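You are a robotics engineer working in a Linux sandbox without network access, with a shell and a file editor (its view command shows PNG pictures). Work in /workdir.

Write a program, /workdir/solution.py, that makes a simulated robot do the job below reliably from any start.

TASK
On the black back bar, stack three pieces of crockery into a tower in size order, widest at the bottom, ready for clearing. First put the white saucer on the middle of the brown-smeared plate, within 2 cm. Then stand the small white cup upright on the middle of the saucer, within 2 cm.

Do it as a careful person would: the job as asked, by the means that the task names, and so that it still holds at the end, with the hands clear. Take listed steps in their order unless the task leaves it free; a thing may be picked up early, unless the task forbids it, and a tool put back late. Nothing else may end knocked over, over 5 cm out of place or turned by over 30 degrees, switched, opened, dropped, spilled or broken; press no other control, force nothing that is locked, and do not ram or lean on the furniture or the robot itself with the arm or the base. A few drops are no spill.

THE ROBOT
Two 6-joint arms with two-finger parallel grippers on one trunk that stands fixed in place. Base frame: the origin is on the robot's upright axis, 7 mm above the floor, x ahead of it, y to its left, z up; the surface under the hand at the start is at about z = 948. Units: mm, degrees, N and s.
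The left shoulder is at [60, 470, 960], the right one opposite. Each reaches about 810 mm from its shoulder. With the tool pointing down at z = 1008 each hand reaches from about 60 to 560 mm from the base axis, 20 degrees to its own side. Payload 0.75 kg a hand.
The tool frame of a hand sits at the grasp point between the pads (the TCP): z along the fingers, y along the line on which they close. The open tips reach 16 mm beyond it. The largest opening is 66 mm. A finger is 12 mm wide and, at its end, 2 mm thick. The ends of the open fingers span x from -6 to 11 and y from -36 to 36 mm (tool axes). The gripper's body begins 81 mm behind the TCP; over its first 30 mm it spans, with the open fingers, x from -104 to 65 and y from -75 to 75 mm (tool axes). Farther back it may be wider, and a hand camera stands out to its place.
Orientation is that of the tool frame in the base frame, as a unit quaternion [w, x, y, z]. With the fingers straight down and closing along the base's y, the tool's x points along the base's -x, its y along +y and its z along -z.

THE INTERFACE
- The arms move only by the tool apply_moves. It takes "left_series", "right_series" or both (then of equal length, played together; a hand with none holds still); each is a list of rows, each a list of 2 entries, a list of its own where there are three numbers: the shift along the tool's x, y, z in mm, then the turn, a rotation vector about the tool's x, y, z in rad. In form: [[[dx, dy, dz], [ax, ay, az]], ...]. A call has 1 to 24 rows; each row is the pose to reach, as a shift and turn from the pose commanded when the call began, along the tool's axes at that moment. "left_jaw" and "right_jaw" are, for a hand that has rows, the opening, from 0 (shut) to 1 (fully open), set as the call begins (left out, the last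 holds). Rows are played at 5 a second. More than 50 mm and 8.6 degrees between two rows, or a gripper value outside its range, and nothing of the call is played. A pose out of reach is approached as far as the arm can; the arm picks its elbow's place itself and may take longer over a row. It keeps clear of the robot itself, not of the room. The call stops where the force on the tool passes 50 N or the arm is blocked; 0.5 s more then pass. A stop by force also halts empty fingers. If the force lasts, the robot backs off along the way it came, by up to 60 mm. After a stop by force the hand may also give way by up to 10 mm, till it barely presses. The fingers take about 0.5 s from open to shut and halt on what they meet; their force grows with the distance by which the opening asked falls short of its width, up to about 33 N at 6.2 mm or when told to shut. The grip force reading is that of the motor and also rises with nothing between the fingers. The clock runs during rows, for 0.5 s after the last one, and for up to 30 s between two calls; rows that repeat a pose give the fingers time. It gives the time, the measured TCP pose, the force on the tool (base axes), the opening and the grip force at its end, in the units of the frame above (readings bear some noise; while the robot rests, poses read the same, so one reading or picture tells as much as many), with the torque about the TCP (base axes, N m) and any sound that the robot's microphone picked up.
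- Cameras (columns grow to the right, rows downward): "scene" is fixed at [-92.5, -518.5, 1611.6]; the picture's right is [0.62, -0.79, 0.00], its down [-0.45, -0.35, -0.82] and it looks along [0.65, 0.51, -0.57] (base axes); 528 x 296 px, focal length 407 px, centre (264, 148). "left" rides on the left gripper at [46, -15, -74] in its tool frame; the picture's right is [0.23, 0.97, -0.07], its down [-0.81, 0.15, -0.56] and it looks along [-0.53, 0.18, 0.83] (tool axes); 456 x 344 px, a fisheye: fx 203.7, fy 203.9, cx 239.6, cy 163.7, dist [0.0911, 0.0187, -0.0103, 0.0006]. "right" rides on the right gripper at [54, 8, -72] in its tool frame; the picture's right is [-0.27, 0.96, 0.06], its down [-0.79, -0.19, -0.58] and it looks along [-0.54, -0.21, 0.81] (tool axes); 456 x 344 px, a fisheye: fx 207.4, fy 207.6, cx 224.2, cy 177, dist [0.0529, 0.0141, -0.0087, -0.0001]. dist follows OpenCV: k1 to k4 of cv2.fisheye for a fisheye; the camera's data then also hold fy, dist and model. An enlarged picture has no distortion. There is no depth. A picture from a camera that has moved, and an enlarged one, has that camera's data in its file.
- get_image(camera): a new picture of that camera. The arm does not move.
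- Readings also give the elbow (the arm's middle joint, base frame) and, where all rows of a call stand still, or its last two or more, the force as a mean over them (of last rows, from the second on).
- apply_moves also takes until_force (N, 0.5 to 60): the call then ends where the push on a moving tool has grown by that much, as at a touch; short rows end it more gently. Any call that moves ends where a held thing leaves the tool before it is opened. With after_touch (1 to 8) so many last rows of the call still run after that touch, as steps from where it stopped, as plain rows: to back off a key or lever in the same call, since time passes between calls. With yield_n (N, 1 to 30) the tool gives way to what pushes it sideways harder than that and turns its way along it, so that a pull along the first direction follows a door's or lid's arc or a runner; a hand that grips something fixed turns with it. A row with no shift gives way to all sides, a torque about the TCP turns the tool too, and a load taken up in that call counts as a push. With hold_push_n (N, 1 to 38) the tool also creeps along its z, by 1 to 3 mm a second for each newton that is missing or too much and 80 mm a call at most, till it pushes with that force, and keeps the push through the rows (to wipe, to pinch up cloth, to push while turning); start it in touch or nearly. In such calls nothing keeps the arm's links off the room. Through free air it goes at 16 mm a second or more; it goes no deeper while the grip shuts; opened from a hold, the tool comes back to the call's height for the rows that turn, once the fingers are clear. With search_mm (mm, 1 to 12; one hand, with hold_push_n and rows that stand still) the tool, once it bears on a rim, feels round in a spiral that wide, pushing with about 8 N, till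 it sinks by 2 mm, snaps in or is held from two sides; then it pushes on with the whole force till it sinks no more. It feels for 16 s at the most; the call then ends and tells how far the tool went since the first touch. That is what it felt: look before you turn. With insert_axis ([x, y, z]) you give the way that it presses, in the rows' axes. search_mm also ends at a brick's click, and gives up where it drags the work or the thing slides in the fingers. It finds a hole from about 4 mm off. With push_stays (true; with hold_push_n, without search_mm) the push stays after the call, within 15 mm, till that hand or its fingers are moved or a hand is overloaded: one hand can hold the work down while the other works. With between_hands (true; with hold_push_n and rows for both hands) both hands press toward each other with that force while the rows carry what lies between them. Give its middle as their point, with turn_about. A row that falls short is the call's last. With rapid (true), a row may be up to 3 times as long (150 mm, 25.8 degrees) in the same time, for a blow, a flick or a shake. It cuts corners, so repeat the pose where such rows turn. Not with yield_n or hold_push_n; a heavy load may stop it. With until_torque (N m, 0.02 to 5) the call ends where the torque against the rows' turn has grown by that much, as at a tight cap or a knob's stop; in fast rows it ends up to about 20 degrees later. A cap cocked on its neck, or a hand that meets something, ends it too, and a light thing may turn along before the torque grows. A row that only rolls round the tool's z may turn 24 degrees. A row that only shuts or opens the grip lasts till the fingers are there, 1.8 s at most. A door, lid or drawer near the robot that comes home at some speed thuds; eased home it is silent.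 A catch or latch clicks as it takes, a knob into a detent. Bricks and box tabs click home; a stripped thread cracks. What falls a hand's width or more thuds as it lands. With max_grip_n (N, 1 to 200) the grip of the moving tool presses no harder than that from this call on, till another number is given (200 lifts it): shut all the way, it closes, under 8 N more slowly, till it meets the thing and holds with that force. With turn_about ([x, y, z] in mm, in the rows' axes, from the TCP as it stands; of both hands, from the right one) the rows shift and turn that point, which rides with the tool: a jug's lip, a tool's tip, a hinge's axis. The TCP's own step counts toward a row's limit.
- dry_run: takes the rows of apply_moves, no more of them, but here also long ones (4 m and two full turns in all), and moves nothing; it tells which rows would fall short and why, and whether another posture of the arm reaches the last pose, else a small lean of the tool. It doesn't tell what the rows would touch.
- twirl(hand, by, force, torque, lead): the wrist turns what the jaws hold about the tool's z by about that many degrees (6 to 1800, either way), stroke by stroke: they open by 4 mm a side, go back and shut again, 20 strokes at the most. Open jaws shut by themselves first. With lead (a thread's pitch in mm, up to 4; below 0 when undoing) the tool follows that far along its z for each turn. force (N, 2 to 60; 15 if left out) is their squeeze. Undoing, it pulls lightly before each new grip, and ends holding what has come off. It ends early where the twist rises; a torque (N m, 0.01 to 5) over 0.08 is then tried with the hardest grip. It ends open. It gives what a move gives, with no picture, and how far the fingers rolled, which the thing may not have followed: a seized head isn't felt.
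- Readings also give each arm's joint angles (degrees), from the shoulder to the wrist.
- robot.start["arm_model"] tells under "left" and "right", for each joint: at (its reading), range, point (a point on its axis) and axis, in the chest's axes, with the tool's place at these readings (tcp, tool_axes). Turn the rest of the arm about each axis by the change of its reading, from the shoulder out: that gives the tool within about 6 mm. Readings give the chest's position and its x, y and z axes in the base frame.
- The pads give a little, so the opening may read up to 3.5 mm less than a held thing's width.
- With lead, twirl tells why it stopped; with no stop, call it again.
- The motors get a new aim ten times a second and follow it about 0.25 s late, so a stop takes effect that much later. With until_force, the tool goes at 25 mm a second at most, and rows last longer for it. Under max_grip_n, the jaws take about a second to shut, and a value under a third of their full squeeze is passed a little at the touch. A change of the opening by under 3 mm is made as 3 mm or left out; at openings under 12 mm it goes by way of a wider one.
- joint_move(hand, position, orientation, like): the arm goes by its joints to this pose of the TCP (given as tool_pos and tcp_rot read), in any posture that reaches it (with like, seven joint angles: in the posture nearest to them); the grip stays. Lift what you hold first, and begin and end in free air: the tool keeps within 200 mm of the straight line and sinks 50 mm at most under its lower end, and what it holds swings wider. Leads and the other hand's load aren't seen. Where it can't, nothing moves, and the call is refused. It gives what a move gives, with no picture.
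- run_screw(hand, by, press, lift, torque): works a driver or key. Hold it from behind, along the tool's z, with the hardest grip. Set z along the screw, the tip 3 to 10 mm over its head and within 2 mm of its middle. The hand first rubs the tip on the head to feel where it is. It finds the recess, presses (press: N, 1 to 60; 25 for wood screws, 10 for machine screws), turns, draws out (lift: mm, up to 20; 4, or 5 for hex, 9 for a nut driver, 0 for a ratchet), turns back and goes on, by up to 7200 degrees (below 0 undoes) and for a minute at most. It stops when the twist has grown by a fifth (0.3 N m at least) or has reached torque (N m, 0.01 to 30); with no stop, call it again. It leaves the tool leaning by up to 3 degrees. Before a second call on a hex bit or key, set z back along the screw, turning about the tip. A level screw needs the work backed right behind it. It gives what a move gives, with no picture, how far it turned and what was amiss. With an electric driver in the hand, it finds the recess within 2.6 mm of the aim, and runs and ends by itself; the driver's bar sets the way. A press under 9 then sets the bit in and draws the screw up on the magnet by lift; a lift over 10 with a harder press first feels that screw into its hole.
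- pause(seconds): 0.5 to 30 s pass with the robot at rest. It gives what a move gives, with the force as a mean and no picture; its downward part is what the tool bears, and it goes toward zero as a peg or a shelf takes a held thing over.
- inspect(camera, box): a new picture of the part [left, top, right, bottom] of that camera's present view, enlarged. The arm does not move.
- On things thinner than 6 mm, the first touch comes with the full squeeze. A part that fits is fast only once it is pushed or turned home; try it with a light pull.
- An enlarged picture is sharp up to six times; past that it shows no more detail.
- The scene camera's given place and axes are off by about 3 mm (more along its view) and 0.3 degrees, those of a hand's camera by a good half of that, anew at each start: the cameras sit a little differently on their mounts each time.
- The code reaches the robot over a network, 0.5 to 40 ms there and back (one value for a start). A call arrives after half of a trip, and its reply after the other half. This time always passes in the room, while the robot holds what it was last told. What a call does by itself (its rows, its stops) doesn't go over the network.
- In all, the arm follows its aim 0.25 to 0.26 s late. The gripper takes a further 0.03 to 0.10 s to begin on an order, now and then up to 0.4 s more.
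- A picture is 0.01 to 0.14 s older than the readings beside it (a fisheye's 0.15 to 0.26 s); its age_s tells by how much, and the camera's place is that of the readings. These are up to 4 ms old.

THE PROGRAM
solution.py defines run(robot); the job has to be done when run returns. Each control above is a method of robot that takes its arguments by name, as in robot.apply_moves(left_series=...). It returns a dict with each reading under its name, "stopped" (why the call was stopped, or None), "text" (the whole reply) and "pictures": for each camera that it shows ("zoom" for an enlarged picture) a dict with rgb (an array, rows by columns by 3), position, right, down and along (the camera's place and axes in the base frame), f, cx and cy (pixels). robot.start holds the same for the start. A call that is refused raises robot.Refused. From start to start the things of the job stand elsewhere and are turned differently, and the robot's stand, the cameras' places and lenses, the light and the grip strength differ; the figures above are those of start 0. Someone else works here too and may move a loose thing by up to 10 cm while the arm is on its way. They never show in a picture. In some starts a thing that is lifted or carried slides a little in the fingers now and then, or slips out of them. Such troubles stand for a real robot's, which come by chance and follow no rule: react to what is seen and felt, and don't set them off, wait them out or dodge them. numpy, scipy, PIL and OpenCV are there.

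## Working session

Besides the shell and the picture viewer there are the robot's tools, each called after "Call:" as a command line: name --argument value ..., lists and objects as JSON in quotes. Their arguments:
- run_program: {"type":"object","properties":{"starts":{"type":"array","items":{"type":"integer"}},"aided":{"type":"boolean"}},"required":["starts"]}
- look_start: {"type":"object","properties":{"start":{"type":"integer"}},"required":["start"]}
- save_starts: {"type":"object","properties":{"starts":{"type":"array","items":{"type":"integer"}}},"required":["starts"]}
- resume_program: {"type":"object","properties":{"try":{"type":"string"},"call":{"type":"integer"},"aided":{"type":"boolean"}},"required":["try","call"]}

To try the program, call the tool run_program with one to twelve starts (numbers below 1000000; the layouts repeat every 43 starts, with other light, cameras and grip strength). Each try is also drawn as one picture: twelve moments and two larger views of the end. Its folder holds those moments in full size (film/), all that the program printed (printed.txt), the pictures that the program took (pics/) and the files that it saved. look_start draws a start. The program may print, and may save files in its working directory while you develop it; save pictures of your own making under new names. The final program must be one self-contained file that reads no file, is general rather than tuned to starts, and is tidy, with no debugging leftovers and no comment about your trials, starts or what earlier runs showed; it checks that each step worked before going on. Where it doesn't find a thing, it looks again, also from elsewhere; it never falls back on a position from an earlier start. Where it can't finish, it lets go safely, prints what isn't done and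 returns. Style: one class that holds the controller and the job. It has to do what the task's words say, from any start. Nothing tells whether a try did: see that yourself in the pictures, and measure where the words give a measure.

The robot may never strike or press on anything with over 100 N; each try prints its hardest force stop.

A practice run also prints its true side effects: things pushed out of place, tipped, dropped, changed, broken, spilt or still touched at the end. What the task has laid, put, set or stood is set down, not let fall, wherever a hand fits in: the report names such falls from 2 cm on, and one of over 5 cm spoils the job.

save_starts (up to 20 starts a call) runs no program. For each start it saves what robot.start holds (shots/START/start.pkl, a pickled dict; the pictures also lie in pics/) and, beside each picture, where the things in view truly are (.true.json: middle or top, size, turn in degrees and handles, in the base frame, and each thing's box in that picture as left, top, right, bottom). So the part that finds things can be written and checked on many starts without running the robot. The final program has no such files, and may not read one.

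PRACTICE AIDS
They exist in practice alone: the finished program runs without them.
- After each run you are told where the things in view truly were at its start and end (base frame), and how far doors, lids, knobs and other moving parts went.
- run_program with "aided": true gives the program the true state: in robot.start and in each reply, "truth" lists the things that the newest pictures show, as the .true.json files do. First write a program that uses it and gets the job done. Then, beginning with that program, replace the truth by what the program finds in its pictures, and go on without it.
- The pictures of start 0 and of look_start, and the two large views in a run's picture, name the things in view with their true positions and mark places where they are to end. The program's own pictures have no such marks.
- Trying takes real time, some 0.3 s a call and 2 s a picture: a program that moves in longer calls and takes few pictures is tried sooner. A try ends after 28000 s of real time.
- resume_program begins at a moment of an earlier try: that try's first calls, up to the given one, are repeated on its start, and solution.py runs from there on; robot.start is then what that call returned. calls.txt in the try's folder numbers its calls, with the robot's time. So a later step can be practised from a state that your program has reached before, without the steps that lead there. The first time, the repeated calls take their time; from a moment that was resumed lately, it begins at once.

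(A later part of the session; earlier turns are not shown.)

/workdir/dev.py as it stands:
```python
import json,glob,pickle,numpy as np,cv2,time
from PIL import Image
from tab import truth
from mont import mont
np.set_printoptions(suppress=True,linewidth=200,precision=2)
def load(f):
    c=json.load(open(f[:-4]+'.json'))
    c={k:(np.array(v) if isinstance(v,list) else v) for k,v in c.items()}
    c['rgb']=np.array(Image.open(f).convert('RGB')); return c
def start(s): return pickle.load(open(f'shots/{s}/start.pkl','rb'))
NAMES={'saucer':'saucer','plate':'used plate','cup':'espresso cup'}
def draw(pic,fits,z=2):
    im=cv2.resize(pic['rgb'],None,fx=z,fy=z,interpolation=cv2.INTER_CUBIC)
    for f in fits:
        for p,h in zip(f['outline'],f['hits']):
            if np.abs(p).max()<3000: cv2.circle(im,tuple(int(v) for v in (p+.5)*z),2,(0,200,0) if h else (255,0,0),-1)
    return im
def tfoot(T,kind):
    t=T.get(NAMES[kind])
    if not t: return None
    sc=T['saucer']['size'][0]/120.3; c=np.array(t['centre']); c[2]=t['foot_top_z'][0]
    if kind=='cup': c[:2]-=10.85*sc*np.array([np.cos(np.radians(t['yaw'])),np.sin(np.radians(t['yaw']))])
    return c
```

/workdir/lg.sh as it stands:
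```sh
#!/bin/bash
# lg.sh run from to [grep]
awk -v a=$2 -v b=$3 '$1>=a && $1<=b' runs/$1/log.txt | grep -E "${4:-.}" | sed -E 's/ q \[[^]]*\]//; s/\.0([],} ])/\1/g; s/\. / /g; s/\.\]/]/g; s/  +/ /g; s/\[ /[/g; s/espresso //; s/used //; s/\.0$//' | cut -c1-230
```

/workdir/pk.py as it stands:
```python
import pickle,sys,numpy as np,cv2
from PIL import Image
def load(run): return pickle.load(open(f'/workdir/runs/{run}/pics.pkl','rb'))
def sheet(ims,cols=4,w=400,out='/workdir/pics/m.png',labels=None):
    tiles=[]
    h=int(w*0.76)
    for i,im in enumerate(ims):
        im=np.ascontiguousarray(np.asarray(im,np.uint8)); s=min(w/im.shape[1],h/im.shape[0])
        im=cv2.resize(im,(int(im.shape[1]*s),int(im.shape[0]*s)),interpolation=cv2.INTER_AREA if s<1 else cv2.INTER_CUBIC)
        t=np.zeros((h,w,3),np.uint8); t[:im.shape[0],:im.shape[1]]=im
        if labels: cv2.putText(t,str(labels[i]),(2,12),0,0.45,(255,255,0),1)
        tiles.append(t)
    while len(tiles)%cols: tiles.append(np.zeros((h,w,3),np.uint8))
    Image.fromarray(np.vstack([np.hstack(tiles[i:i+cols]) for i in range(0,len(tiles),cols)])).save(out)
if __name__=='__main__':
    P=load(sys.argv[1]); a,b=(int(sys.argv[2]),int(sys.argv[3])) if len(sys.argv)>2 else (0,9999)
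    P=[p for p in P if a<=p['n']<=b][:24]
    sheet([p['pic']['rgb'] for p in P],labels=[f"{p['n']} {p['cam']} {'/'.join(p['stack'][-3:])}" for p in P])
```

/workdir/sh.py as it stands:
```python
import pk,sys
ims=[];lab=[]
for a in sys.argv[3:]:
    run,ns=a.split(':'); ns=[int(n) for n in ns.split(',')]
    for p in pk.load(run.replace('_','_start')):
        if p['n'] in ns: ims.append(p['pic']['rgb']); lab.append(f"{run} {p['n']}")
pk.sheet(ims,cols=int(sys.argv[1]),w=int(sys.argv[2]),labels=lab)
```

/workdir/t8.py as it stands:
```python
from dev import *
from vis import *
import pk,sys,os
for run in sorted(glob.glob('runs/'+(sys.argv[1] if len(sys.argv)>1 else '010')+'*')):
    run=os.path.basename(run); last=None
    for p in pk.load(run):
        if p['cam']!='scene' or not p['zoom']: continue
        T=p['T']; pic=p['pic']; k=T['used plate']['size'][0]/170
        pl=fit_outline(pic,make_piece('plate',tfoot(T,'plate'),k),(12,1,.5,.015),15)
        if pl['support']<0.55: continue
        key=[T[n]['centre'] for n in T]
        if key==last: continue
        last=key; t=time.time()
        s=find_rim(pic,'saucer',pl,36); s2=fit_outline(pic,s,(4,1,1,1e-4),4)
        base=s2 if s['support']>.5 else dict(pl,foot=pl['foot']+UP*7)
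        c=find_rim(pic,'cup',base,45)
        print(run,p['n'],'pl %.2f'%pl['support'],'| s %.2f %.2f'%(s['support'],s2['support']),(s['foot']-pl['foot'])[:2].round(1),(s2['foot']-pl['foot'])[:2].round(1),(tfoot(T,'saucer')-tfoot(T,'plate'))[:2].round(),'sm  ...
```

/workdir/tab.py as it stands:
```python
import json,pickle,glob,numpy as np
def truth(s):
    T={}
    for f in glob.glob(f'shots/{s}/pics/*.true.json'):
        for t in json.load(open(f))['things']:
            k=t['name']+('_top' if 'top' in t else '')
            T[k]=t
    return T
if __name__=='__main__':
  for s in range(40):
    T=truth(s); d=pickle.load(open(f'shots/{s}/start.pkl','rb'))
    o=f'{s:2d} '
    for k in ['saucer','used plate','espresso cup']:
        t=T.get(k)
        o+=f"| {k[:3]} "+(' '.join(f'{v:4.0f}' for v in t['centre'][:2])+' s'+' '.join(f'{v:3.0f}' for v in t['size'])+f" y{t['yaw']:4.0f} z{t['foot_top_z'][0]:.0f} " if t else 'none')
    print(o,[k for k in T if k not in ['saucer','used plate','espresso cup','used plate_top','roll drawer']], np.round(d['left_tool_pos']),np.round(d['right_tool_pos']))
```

```bash
cd /workdir && python3 sh.py 4 450 011_11:6,7,8,9 011_12:5,6,7,8
```

```text
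(no output)
```

View /workdir/pics/m.png

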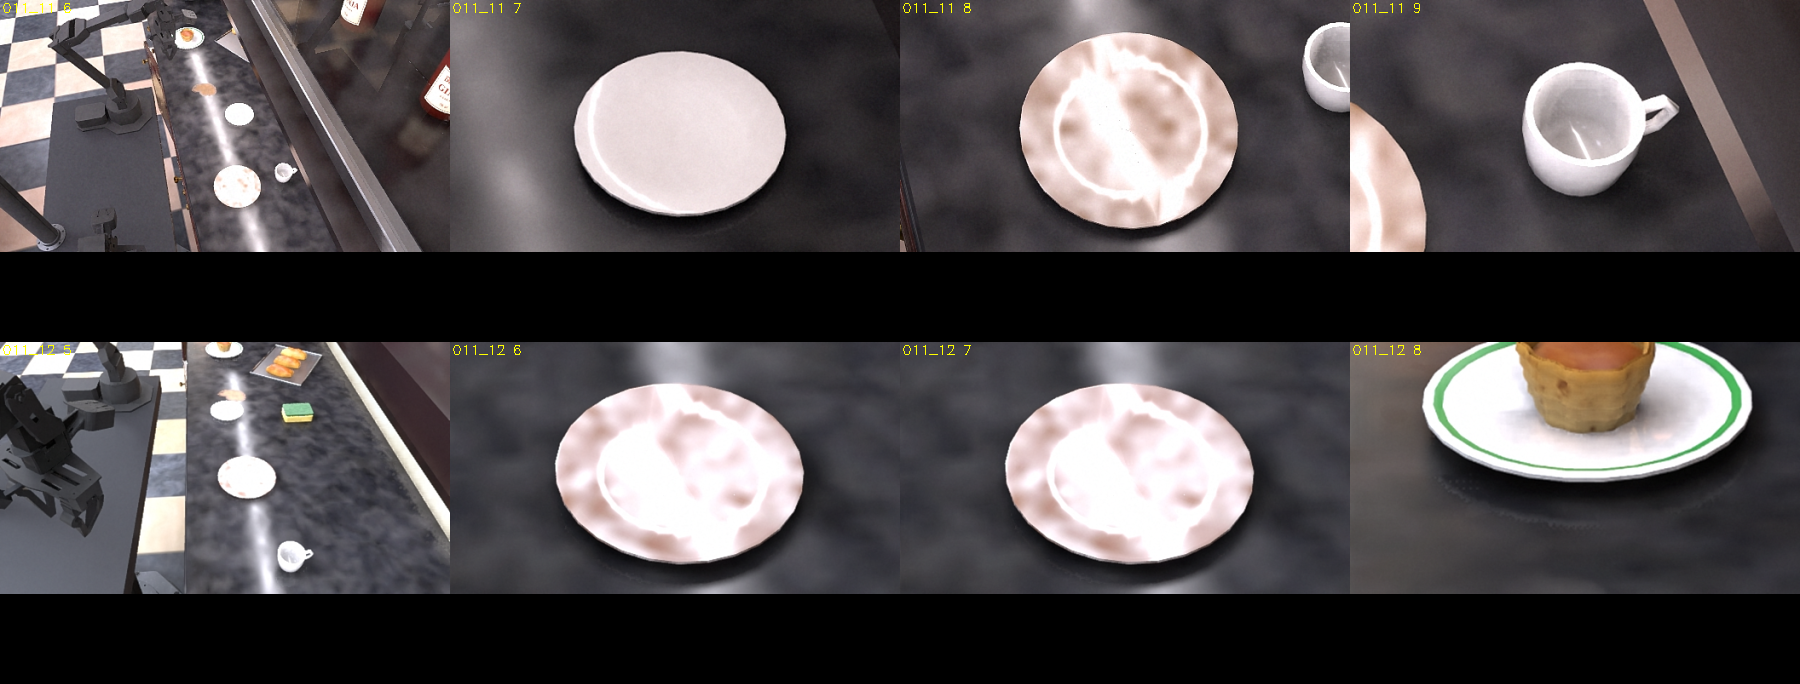

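```bash
cd /workdir && ./lg.sh 011_start7 0 75 'TRUE cup|PLAN|SURVEY|track cup'; grep -h "touch" runs/01[01]*/log.txt | awk '$1<32{printf "%s ",$3}'; python3 - <<'E'
from dev import *
s=start(7); m=s['arm_model']['right']; print(); print({k:v for k,v in m.items()})
E
python3 t8.py 011 | cut -c1-200
```

```text
9 SURVEY level 917.2 scale 0.985 handle 5 {'plate': [522, -136, 917], 'cup': [700, -128, 917], 'saucer': [419, 139, 917]} {}
9 PLAN saucer {'hand': 'right', 'tilt': 65, 'swing': 0, 'effort': 0}
66 SURVEY level 918.6 scale 0.983 handle 5 {'plate': [520, -138, 919], 'cup': [699, -129, 918], 'saucer': [515, -139, 926]} {'saucer': [-5, -1, 7]}
66 PLAN cup {'hand': 'right', 'tilt': 50, 'swing': 0, 'effort': 27.077575946788286}
68 track cup [704 -133.9 918.8] [-2.3 3.4] sup 0.97 strain 0.9
70 track cup [730.6 -109.3 916.2] [-3.5 3.1] sup 1 strain 1.7
74 SURVEY level 918.6 scale 0.983 handle None {'plate': [520, -138, 919], 'cup': [788, -84, 918], 'saucer': [515, -139, 926]} {'saucer': [-5, -1, 7]}
74 PLAN cup None
75 PLAN cup None
75 PLAN cup None
75 PLAN cup None
75 PLAN cup None
75 PLAN cup None
75 PLAN cup None
75 PLAN cup None
75 PLAN cup None
75 PLAN cup None
75 PLAN cup None
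75 PLAN cup None
75 PLAN cup None
75 PLAN cup None
75 PLAN cup None
75 PLAN cup None
75 PLAN cup None
75 PLAN cup None
75 PLAN cup None
75 PLAN cup None
75 PLAN cup None
75 PLAN cup None
75 PLAN cup None
75 PLAN cup None
75 PLAN cup None
75 PLAN cup None
75 PLAN cup None
75 PLAN cup None
75 PLAN cup None
75 PLAN cup None
75 PLAN cup None
75 PLAN cup None
75 PLAN cup None
75 PLAN cup None
75 PLAN cup None
75 PLAN cup None
75 PLAN cup None
75 PLAN cup None
75 PLAN cup None
75 PLAN cup None
75 PLAN cup None
75 PLAN cup None
75 PLAN cup None
2.0806894637656796 1.0489361644011979 3.3130692196006066 1.7527218338274224 -0.9831838936829627 0.007889731519526322 0.5502187613773231 1.0415300520202209 3.8172052796611524 -0.1882061972247584 1.8878587262601059 3.0 4.4 -0.6 1.4 2.0 2.4 -0.3 5.2 2.4 
{'at': [50.09, 8.65, 0.0, 66.57, -0.13, 105.54, 50.03], 'range': [[-175.0, 175.0], [-104.0, 70.0], [0.0, 0.0], [2.0, 178.0], [-175.0, 175.0], [-105.0, 126.0], [-175.0, 175.0]], 'point': [[60.0, -470.0, -48.0], [60.0, -470.0, 0.0], [60.0, -470.0, 0.0], [126.7, -390.2, 287.6], [250.8, -241.9, 338.7], [312.8, -167.7, 364.2], [312.1, -168.9, 259.4]], 'axis': [[0.0, 0.0, 1.0], [-0.7671, 0.6416, 0.0], [0.0, 0.0, 0.0], [-0.7671, 0.6416, 0.0], [0.6203, 0.7417, 0.2551], [-0.7667, 0.642, -0.0022], [-0.0068, -0.0115, -0.9999]], 'slides': [False, False, False, False, False, False, False], 'tcp': [311.5, -170.0, 164.4], 'tool_axes': [[-1.0, 0.0003, 0.006], [0.0002, 0.9999, -0.0115], [-0.006, -0.0115, -0.9999]]}
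011_start10 7 pl 0.90 | s 0.39 0.18 [12.5 14. ] [11.3 13.4] [-126.  330.] sm 0.15 | c -0.03 [24.6 34.1] [  13.1 -240.2] 0.1
011_start10 62 pl 0.90 | s 1.00 1.00 [ -2.9 -11.8] [ -1.8 -10.3] [ -2. -10.] sm 0.03 | c 0.04 [25.6 32.4] [  13.1 -241.2] 0.1
011_start10 108 pl 0.93 | s 1.00 0.97 [ -4.4 -11.8] [-5.  -9.9] [ -5. -10.] sm 0.02 | c 0.02 [-45.9 -10.2] [   2.5 -324. ] 0.1
011_start11 8 pl 1.00 | s 0.73 0.60 [ 0.7 -4.9] [ 0.  -4.2] [ 87. 305.] sm 0.20 | c 0.06 [ -4.4 -12.9] [160.8  -0.4] 0.1
011_start11 49 pl 1.00 | s 0.38 0.15 [20.3 32.2] [20.9 31.5] [ 87. 305.] sm 0.17 | c 0.85 [-6.4 -8.7] [-4.  -4.1] 0.1
011_start11 87 pl 1.00 | s 0.77 0.64 [ 0.7 -4.2] [ 0.1 -4.3] [ 87. 305.] sm 0.20 | c 0.05 [-40.4 -38.1] [131.8  59.3] 0.1
011_start11 95 pl 1.00 | s 0.78 0.64 [ 0.7 -4.9] [ 0.1 -4.3] [ 87. 305.] sm 0.20 | c 0.04 [-40.7 -38.1] [134.8 -37.5] 0.1
011_start11 134 pl 1.00 | s 0.47 0.46 [ 0.  -6.3] [-0.1 -4.3] [ 87. 305.] sm 0.15 | c 0.80 [-4.1 -7. ] [-1.9 -2.5] 0.1
011_start11 170 pl 1.00 | s 0.77 0.62 [ 0.7 -4.9] [ 0.1 -4.3] [ 87. 305.] sm 0.20 | c 0.02 [-40.5 -35.7] [131.9  57.8] 0.1
011_start11 212 pl 1.00 | s 0.44 0.46 [ 0.7 -4.2] [-0. -4.] [ 87. 305.] sm 0.15 | c 0.79 [-2.  -7.8] [-0.2 -3.1] 0.1
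011_start11 248 pl 1.00 | s 0.77 0.62 [ 0.7 -4.9] [ 0.1 -4.3] [ 87. 305.] sm 0.20 | c 0.06 [-40.5 -38.1] [132.8  56.1] 0.1
011_start11 291 pl 1.00 | s 0.48 0.50 [ 0.  -6.3] [-0.1 -4.2] [ 87. 305.] sm 0.16 | c 0.78 [-3.5 -4.3] [-1.1 -0.6] 0.1
011_start11 327 pl 1.00 | s 0.76 0.62 [ 0.7 -4.2] [ 0.  -4.1] [ 87. 305.] sm 0.20 | c 0.05 [-40.5 -38.2] [133.8  58.1] 0.1
011_start11 371 pl 1.00 | s 0.48 0.51 [ 0.  -6.3] [-0.1 -4.1] [ 87. 305.] sm 0.15 | c 0.75 [-1.2 -3.8] [ 0.9 -0.6] 0.1
011_start11 408 pl 1.00 | s 0.77 0.62 [ 0.7 -4.9] [ 0.1 -4.2] [ 87. 305.] sm 0.20 | c 0.05 [-40.4 -38. ] [133.8  58.3] 0.1
011_start11 451 pl 1.00 | s 0.52 0.51 [-0.7 -6.3] [-0.1 -4.1] [ 87. 305.] sm 0.15 | c 0.76 [ 0.5 -5.3] [ 1.9 -1.4] 0.1
011_start12 6 pl 1.00 | s 0.54 0.36 [ 1.3 -8.1] [ 2.5 -7.2] [-38. 305.] sm 0.07 | c 0.04 [19.4 -0.2] [  68.3 -258.4] 0.1
011_start13 17 pl 0.61 | s 0.40 0.19 [-23.5  10.8] [-22.    9.8] [-32. 238.] sm 0.24 | c -0.00 [-1.7 14.6] [163.6 -80.9] 0.1
011_start13 72 pl 0.57 | s 0.79 0.74 [5.4 2.7] [4.7 3.5] [5. 4.] sm 0.00 | c 0.05 [-31.4 -20.2] [164.6 -78.9] 0.1
011_start13 156 pl 0.62 | s 0.34 0.19 [-24.2   8.8] [-23.2   9.1] [5. 4.] sm 0.11 | c 0.94 [ 3.1 -1.7] [ 3.1 -1.9] 0.1
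011_start14 6 pl 1.00 | s 0.66 0.35 [-6.2  7. ] [-6.4  5.3] [-105.  272.] sm 0.26 | c 0.03 [-25.2  11.4] [-189.9 -171.1] 0.1
011_start14 61 pl 1.00 | s 0.99 0.89 [ 5.5 -1.6] [ 6.3 -2.2] [ 7. -2.] sm 0.02 | c 0.14 [ 1.2 39. ] [-189.9 -171.1] 0.1
011_start14 99 pl 1.00 | s 0.71 0.65 [ 6.3 -2.4] [ 6.3 -2.2] [ 7. -2.] sm 0.06 | c 0.77 [ 6.4 -8.1] [ 8.  -7.3] 0.1
011_start26 6 pl 1.00 | s 0.33 0.24 [ -2.3 -34.4] [ -4.3 -33.4] [-170.  259.] sm 0.24 | c 0.01 [ 36.1 -14.6] [-195.8 -236.5] 0.1
011_start26 62 pl 1.00 | s 1.00 1.00 [-16.8 -14.5] [-15.6 -13. ] [-15. -13.] sm 0.00 | c 0.10 [16.2 -9.1] [-195.8 -236.5] 0.1
011_start26 121 pl 1.00 | s 1.00 1.00 [-15.3 -15.3] [-15.2 -12.8] [-14. -13.] sm 0.00 | c 0.11 [ 17. -10.] [-195.8 -236.5] 0.1
011_start26 140 pl 1.00 | s 1.00 1.00 [-16.8 -14.5] [-15.1 -12.8] [-14. -12.] sm 0.00 | c 0.09 [16.7 -9.7] [-195.8 -236.5] 0.1
011_start31 6 pl 0.93 | s 0.37 0.22 [19.3 16.3] [18.7 16.8] [-232.  122.] sm 0.27 | c 0.10 [33.4 43.3] [ -53.  -236.8] 0.1
011_start31 63 pl 0.89 | s 1.00 0.96 [ 3.7 -0.8] [5.  0.1] [5. 0.] sm 0.05 | c 0.05 [-35.9  44.3] [ -53.  -236.8] 0.1
011_start31 104 pl 0.75 | s 0.83 0.76 [3.  0.7] [4.9 0.2] [5. 0.] sm 0.10 | c 0.85 [5.5 1.1] [6.7 1.2] 0.1
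011_start5 7 pl 1.00 | s 0.38 0.19 [ 7.8 25.6] [ 7.6 24.7] [ 36. 275.] sm 0.23 | c 0.02 [ 2.9 47.8] [  93.1 -163.5] 0.1
011_start5 66 pl 1.00 | s 1.00 0.99 [4.7 8.5] [ 6.8 10. ] [ 7. 10.] sm 0.01 | c 0.08 [17.8 14.8] [  88.1 -161.5] 0.1
011_start5 106 pl 1.00 | s 1.00 0.99 [7.8 4.6] [10.2  5.9] [11.  5.] sm 0.01 | c 0.14 [  2.2 -26.5] [ 138.  -288.3] 0.1
011_start5 127 pl 0.99 | s 1.00 0.97 [8.6 4.6] [10.2  5.9] [11.  5.] sm 0.01 | c 0.11 [ -1.7 -28.7] [ 123.8 -234.8] 0.1
011_start5 174 pl 0.86 | s 0.77 0.79 [9.3 4.6] [10.2  5.9] [11.  5.] sm 0.05 | c 0.98 [4.7 3.9] [5.8 3.5] 0.1
011_start6 6 pl 0.94 | s 0.45 0.18 [15.9  7.9] [15.3  8.8] [-45. 245.] sm 0.21 | c 0.03 [31.5 12.7] [-159.6 -185.3] 0.1
011_start6 68 pl 0.90 | s 1.00 1.00 [ 2.  -1.4] [ 3.8 -0.4] [ 4. -1.] sm 0.00 | c 0.01 [28.8 12.3] [-160.6 -186.3] 0.1
011_start6 77 pl 0.89 | s 1.00 1.00 [ 2.7 -1.3] [ 3.9 -0.4] [ 4. -1.] sm 0.01 | c 0.03 [30.2 10.9] [-122.6 -275.1] 0.1
011_start6 153 pl 0.78 | s 0.86 0.90 [ 0.  12.6] [ 1.3 12.8] [ 1. 13.] sm 0.02 | c 0.08 [34.5 40.7] [-18.7 -52. ] 0.1
011_start7 6 pl 0.99 | s 0.47 0.11 [-38.3  27.3] [-38.   27.7] [-102.  276.] sm 0.16 | c -0.02 [ 8.9 41.8] [178.3   7.9] 0.1
011_start7 65 pl 0.99 | s 1.00 1.00 [-5.2 -2.9] [-5.  -0.8] [-5. -1.] sm 0.00 | c 0.05 [-47.  -22.3] [179.3   7.9] 0.1
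011_start7 73 pl 0.99 | s 1.00 1.00 [-5.9 -2.9] [-5.  -0.8] [-5. -1.] sm 0.00 | c 0.08 [ 34.3 -23.5] [268.3  53.9] 0.1
011_start8 6 pl 1.00 | s 0.37 0.12 [-13.3 -28.6] [-14. -27.] [-138.  251.] sm 0.31 | c -0.03 [26.1 22.5] [-109.3 -152.5] 0.1
011_start8 60 pl 1.00 | s 1.00 1.00 [ 2.7 -5.3] [ 4.1 -3.8] [ 5. -4.] sm 0.01 | c 0.06 [ 42.7 -22.6] [-109.3 -152.5] 0.1
011_start8 98 pl 1.00 | s 0.84 0.81 [ 3.4 -3.3] [ 4.1 -3.8] [ 5. -4.] sm 0.03 | c 1.00 [-1.4 -3.8] [ 0.5 -2.5] 0.1
011_start9 6 pl 0.94 | s 0.37 0.17 [ -2.1 -34.1] [ -1.3 -36.1] [-59. 212.] sm 0.20 | c 0.05 [-32.4  22.5] [ -15.5 -285.7] 0.1
011_start9 56 pl 0.96 | s 1.00 0.94 [ 0.  -5.6] [ 1.2 -4.9] [ 1. -5.] sm 0.02 | c 0.09 [ 1.2 -9.3] [ -15.5 -285.7] 0.1
011_start9 100 pl 0.75 | s 0.86 0.79 [ 0.  -3.5] [ 1.  -4.5] [ 1. -5.] sm 0.06 | c 1.00 [ -2.5 -10. ] [-2.2 -9.3] 0.1
```

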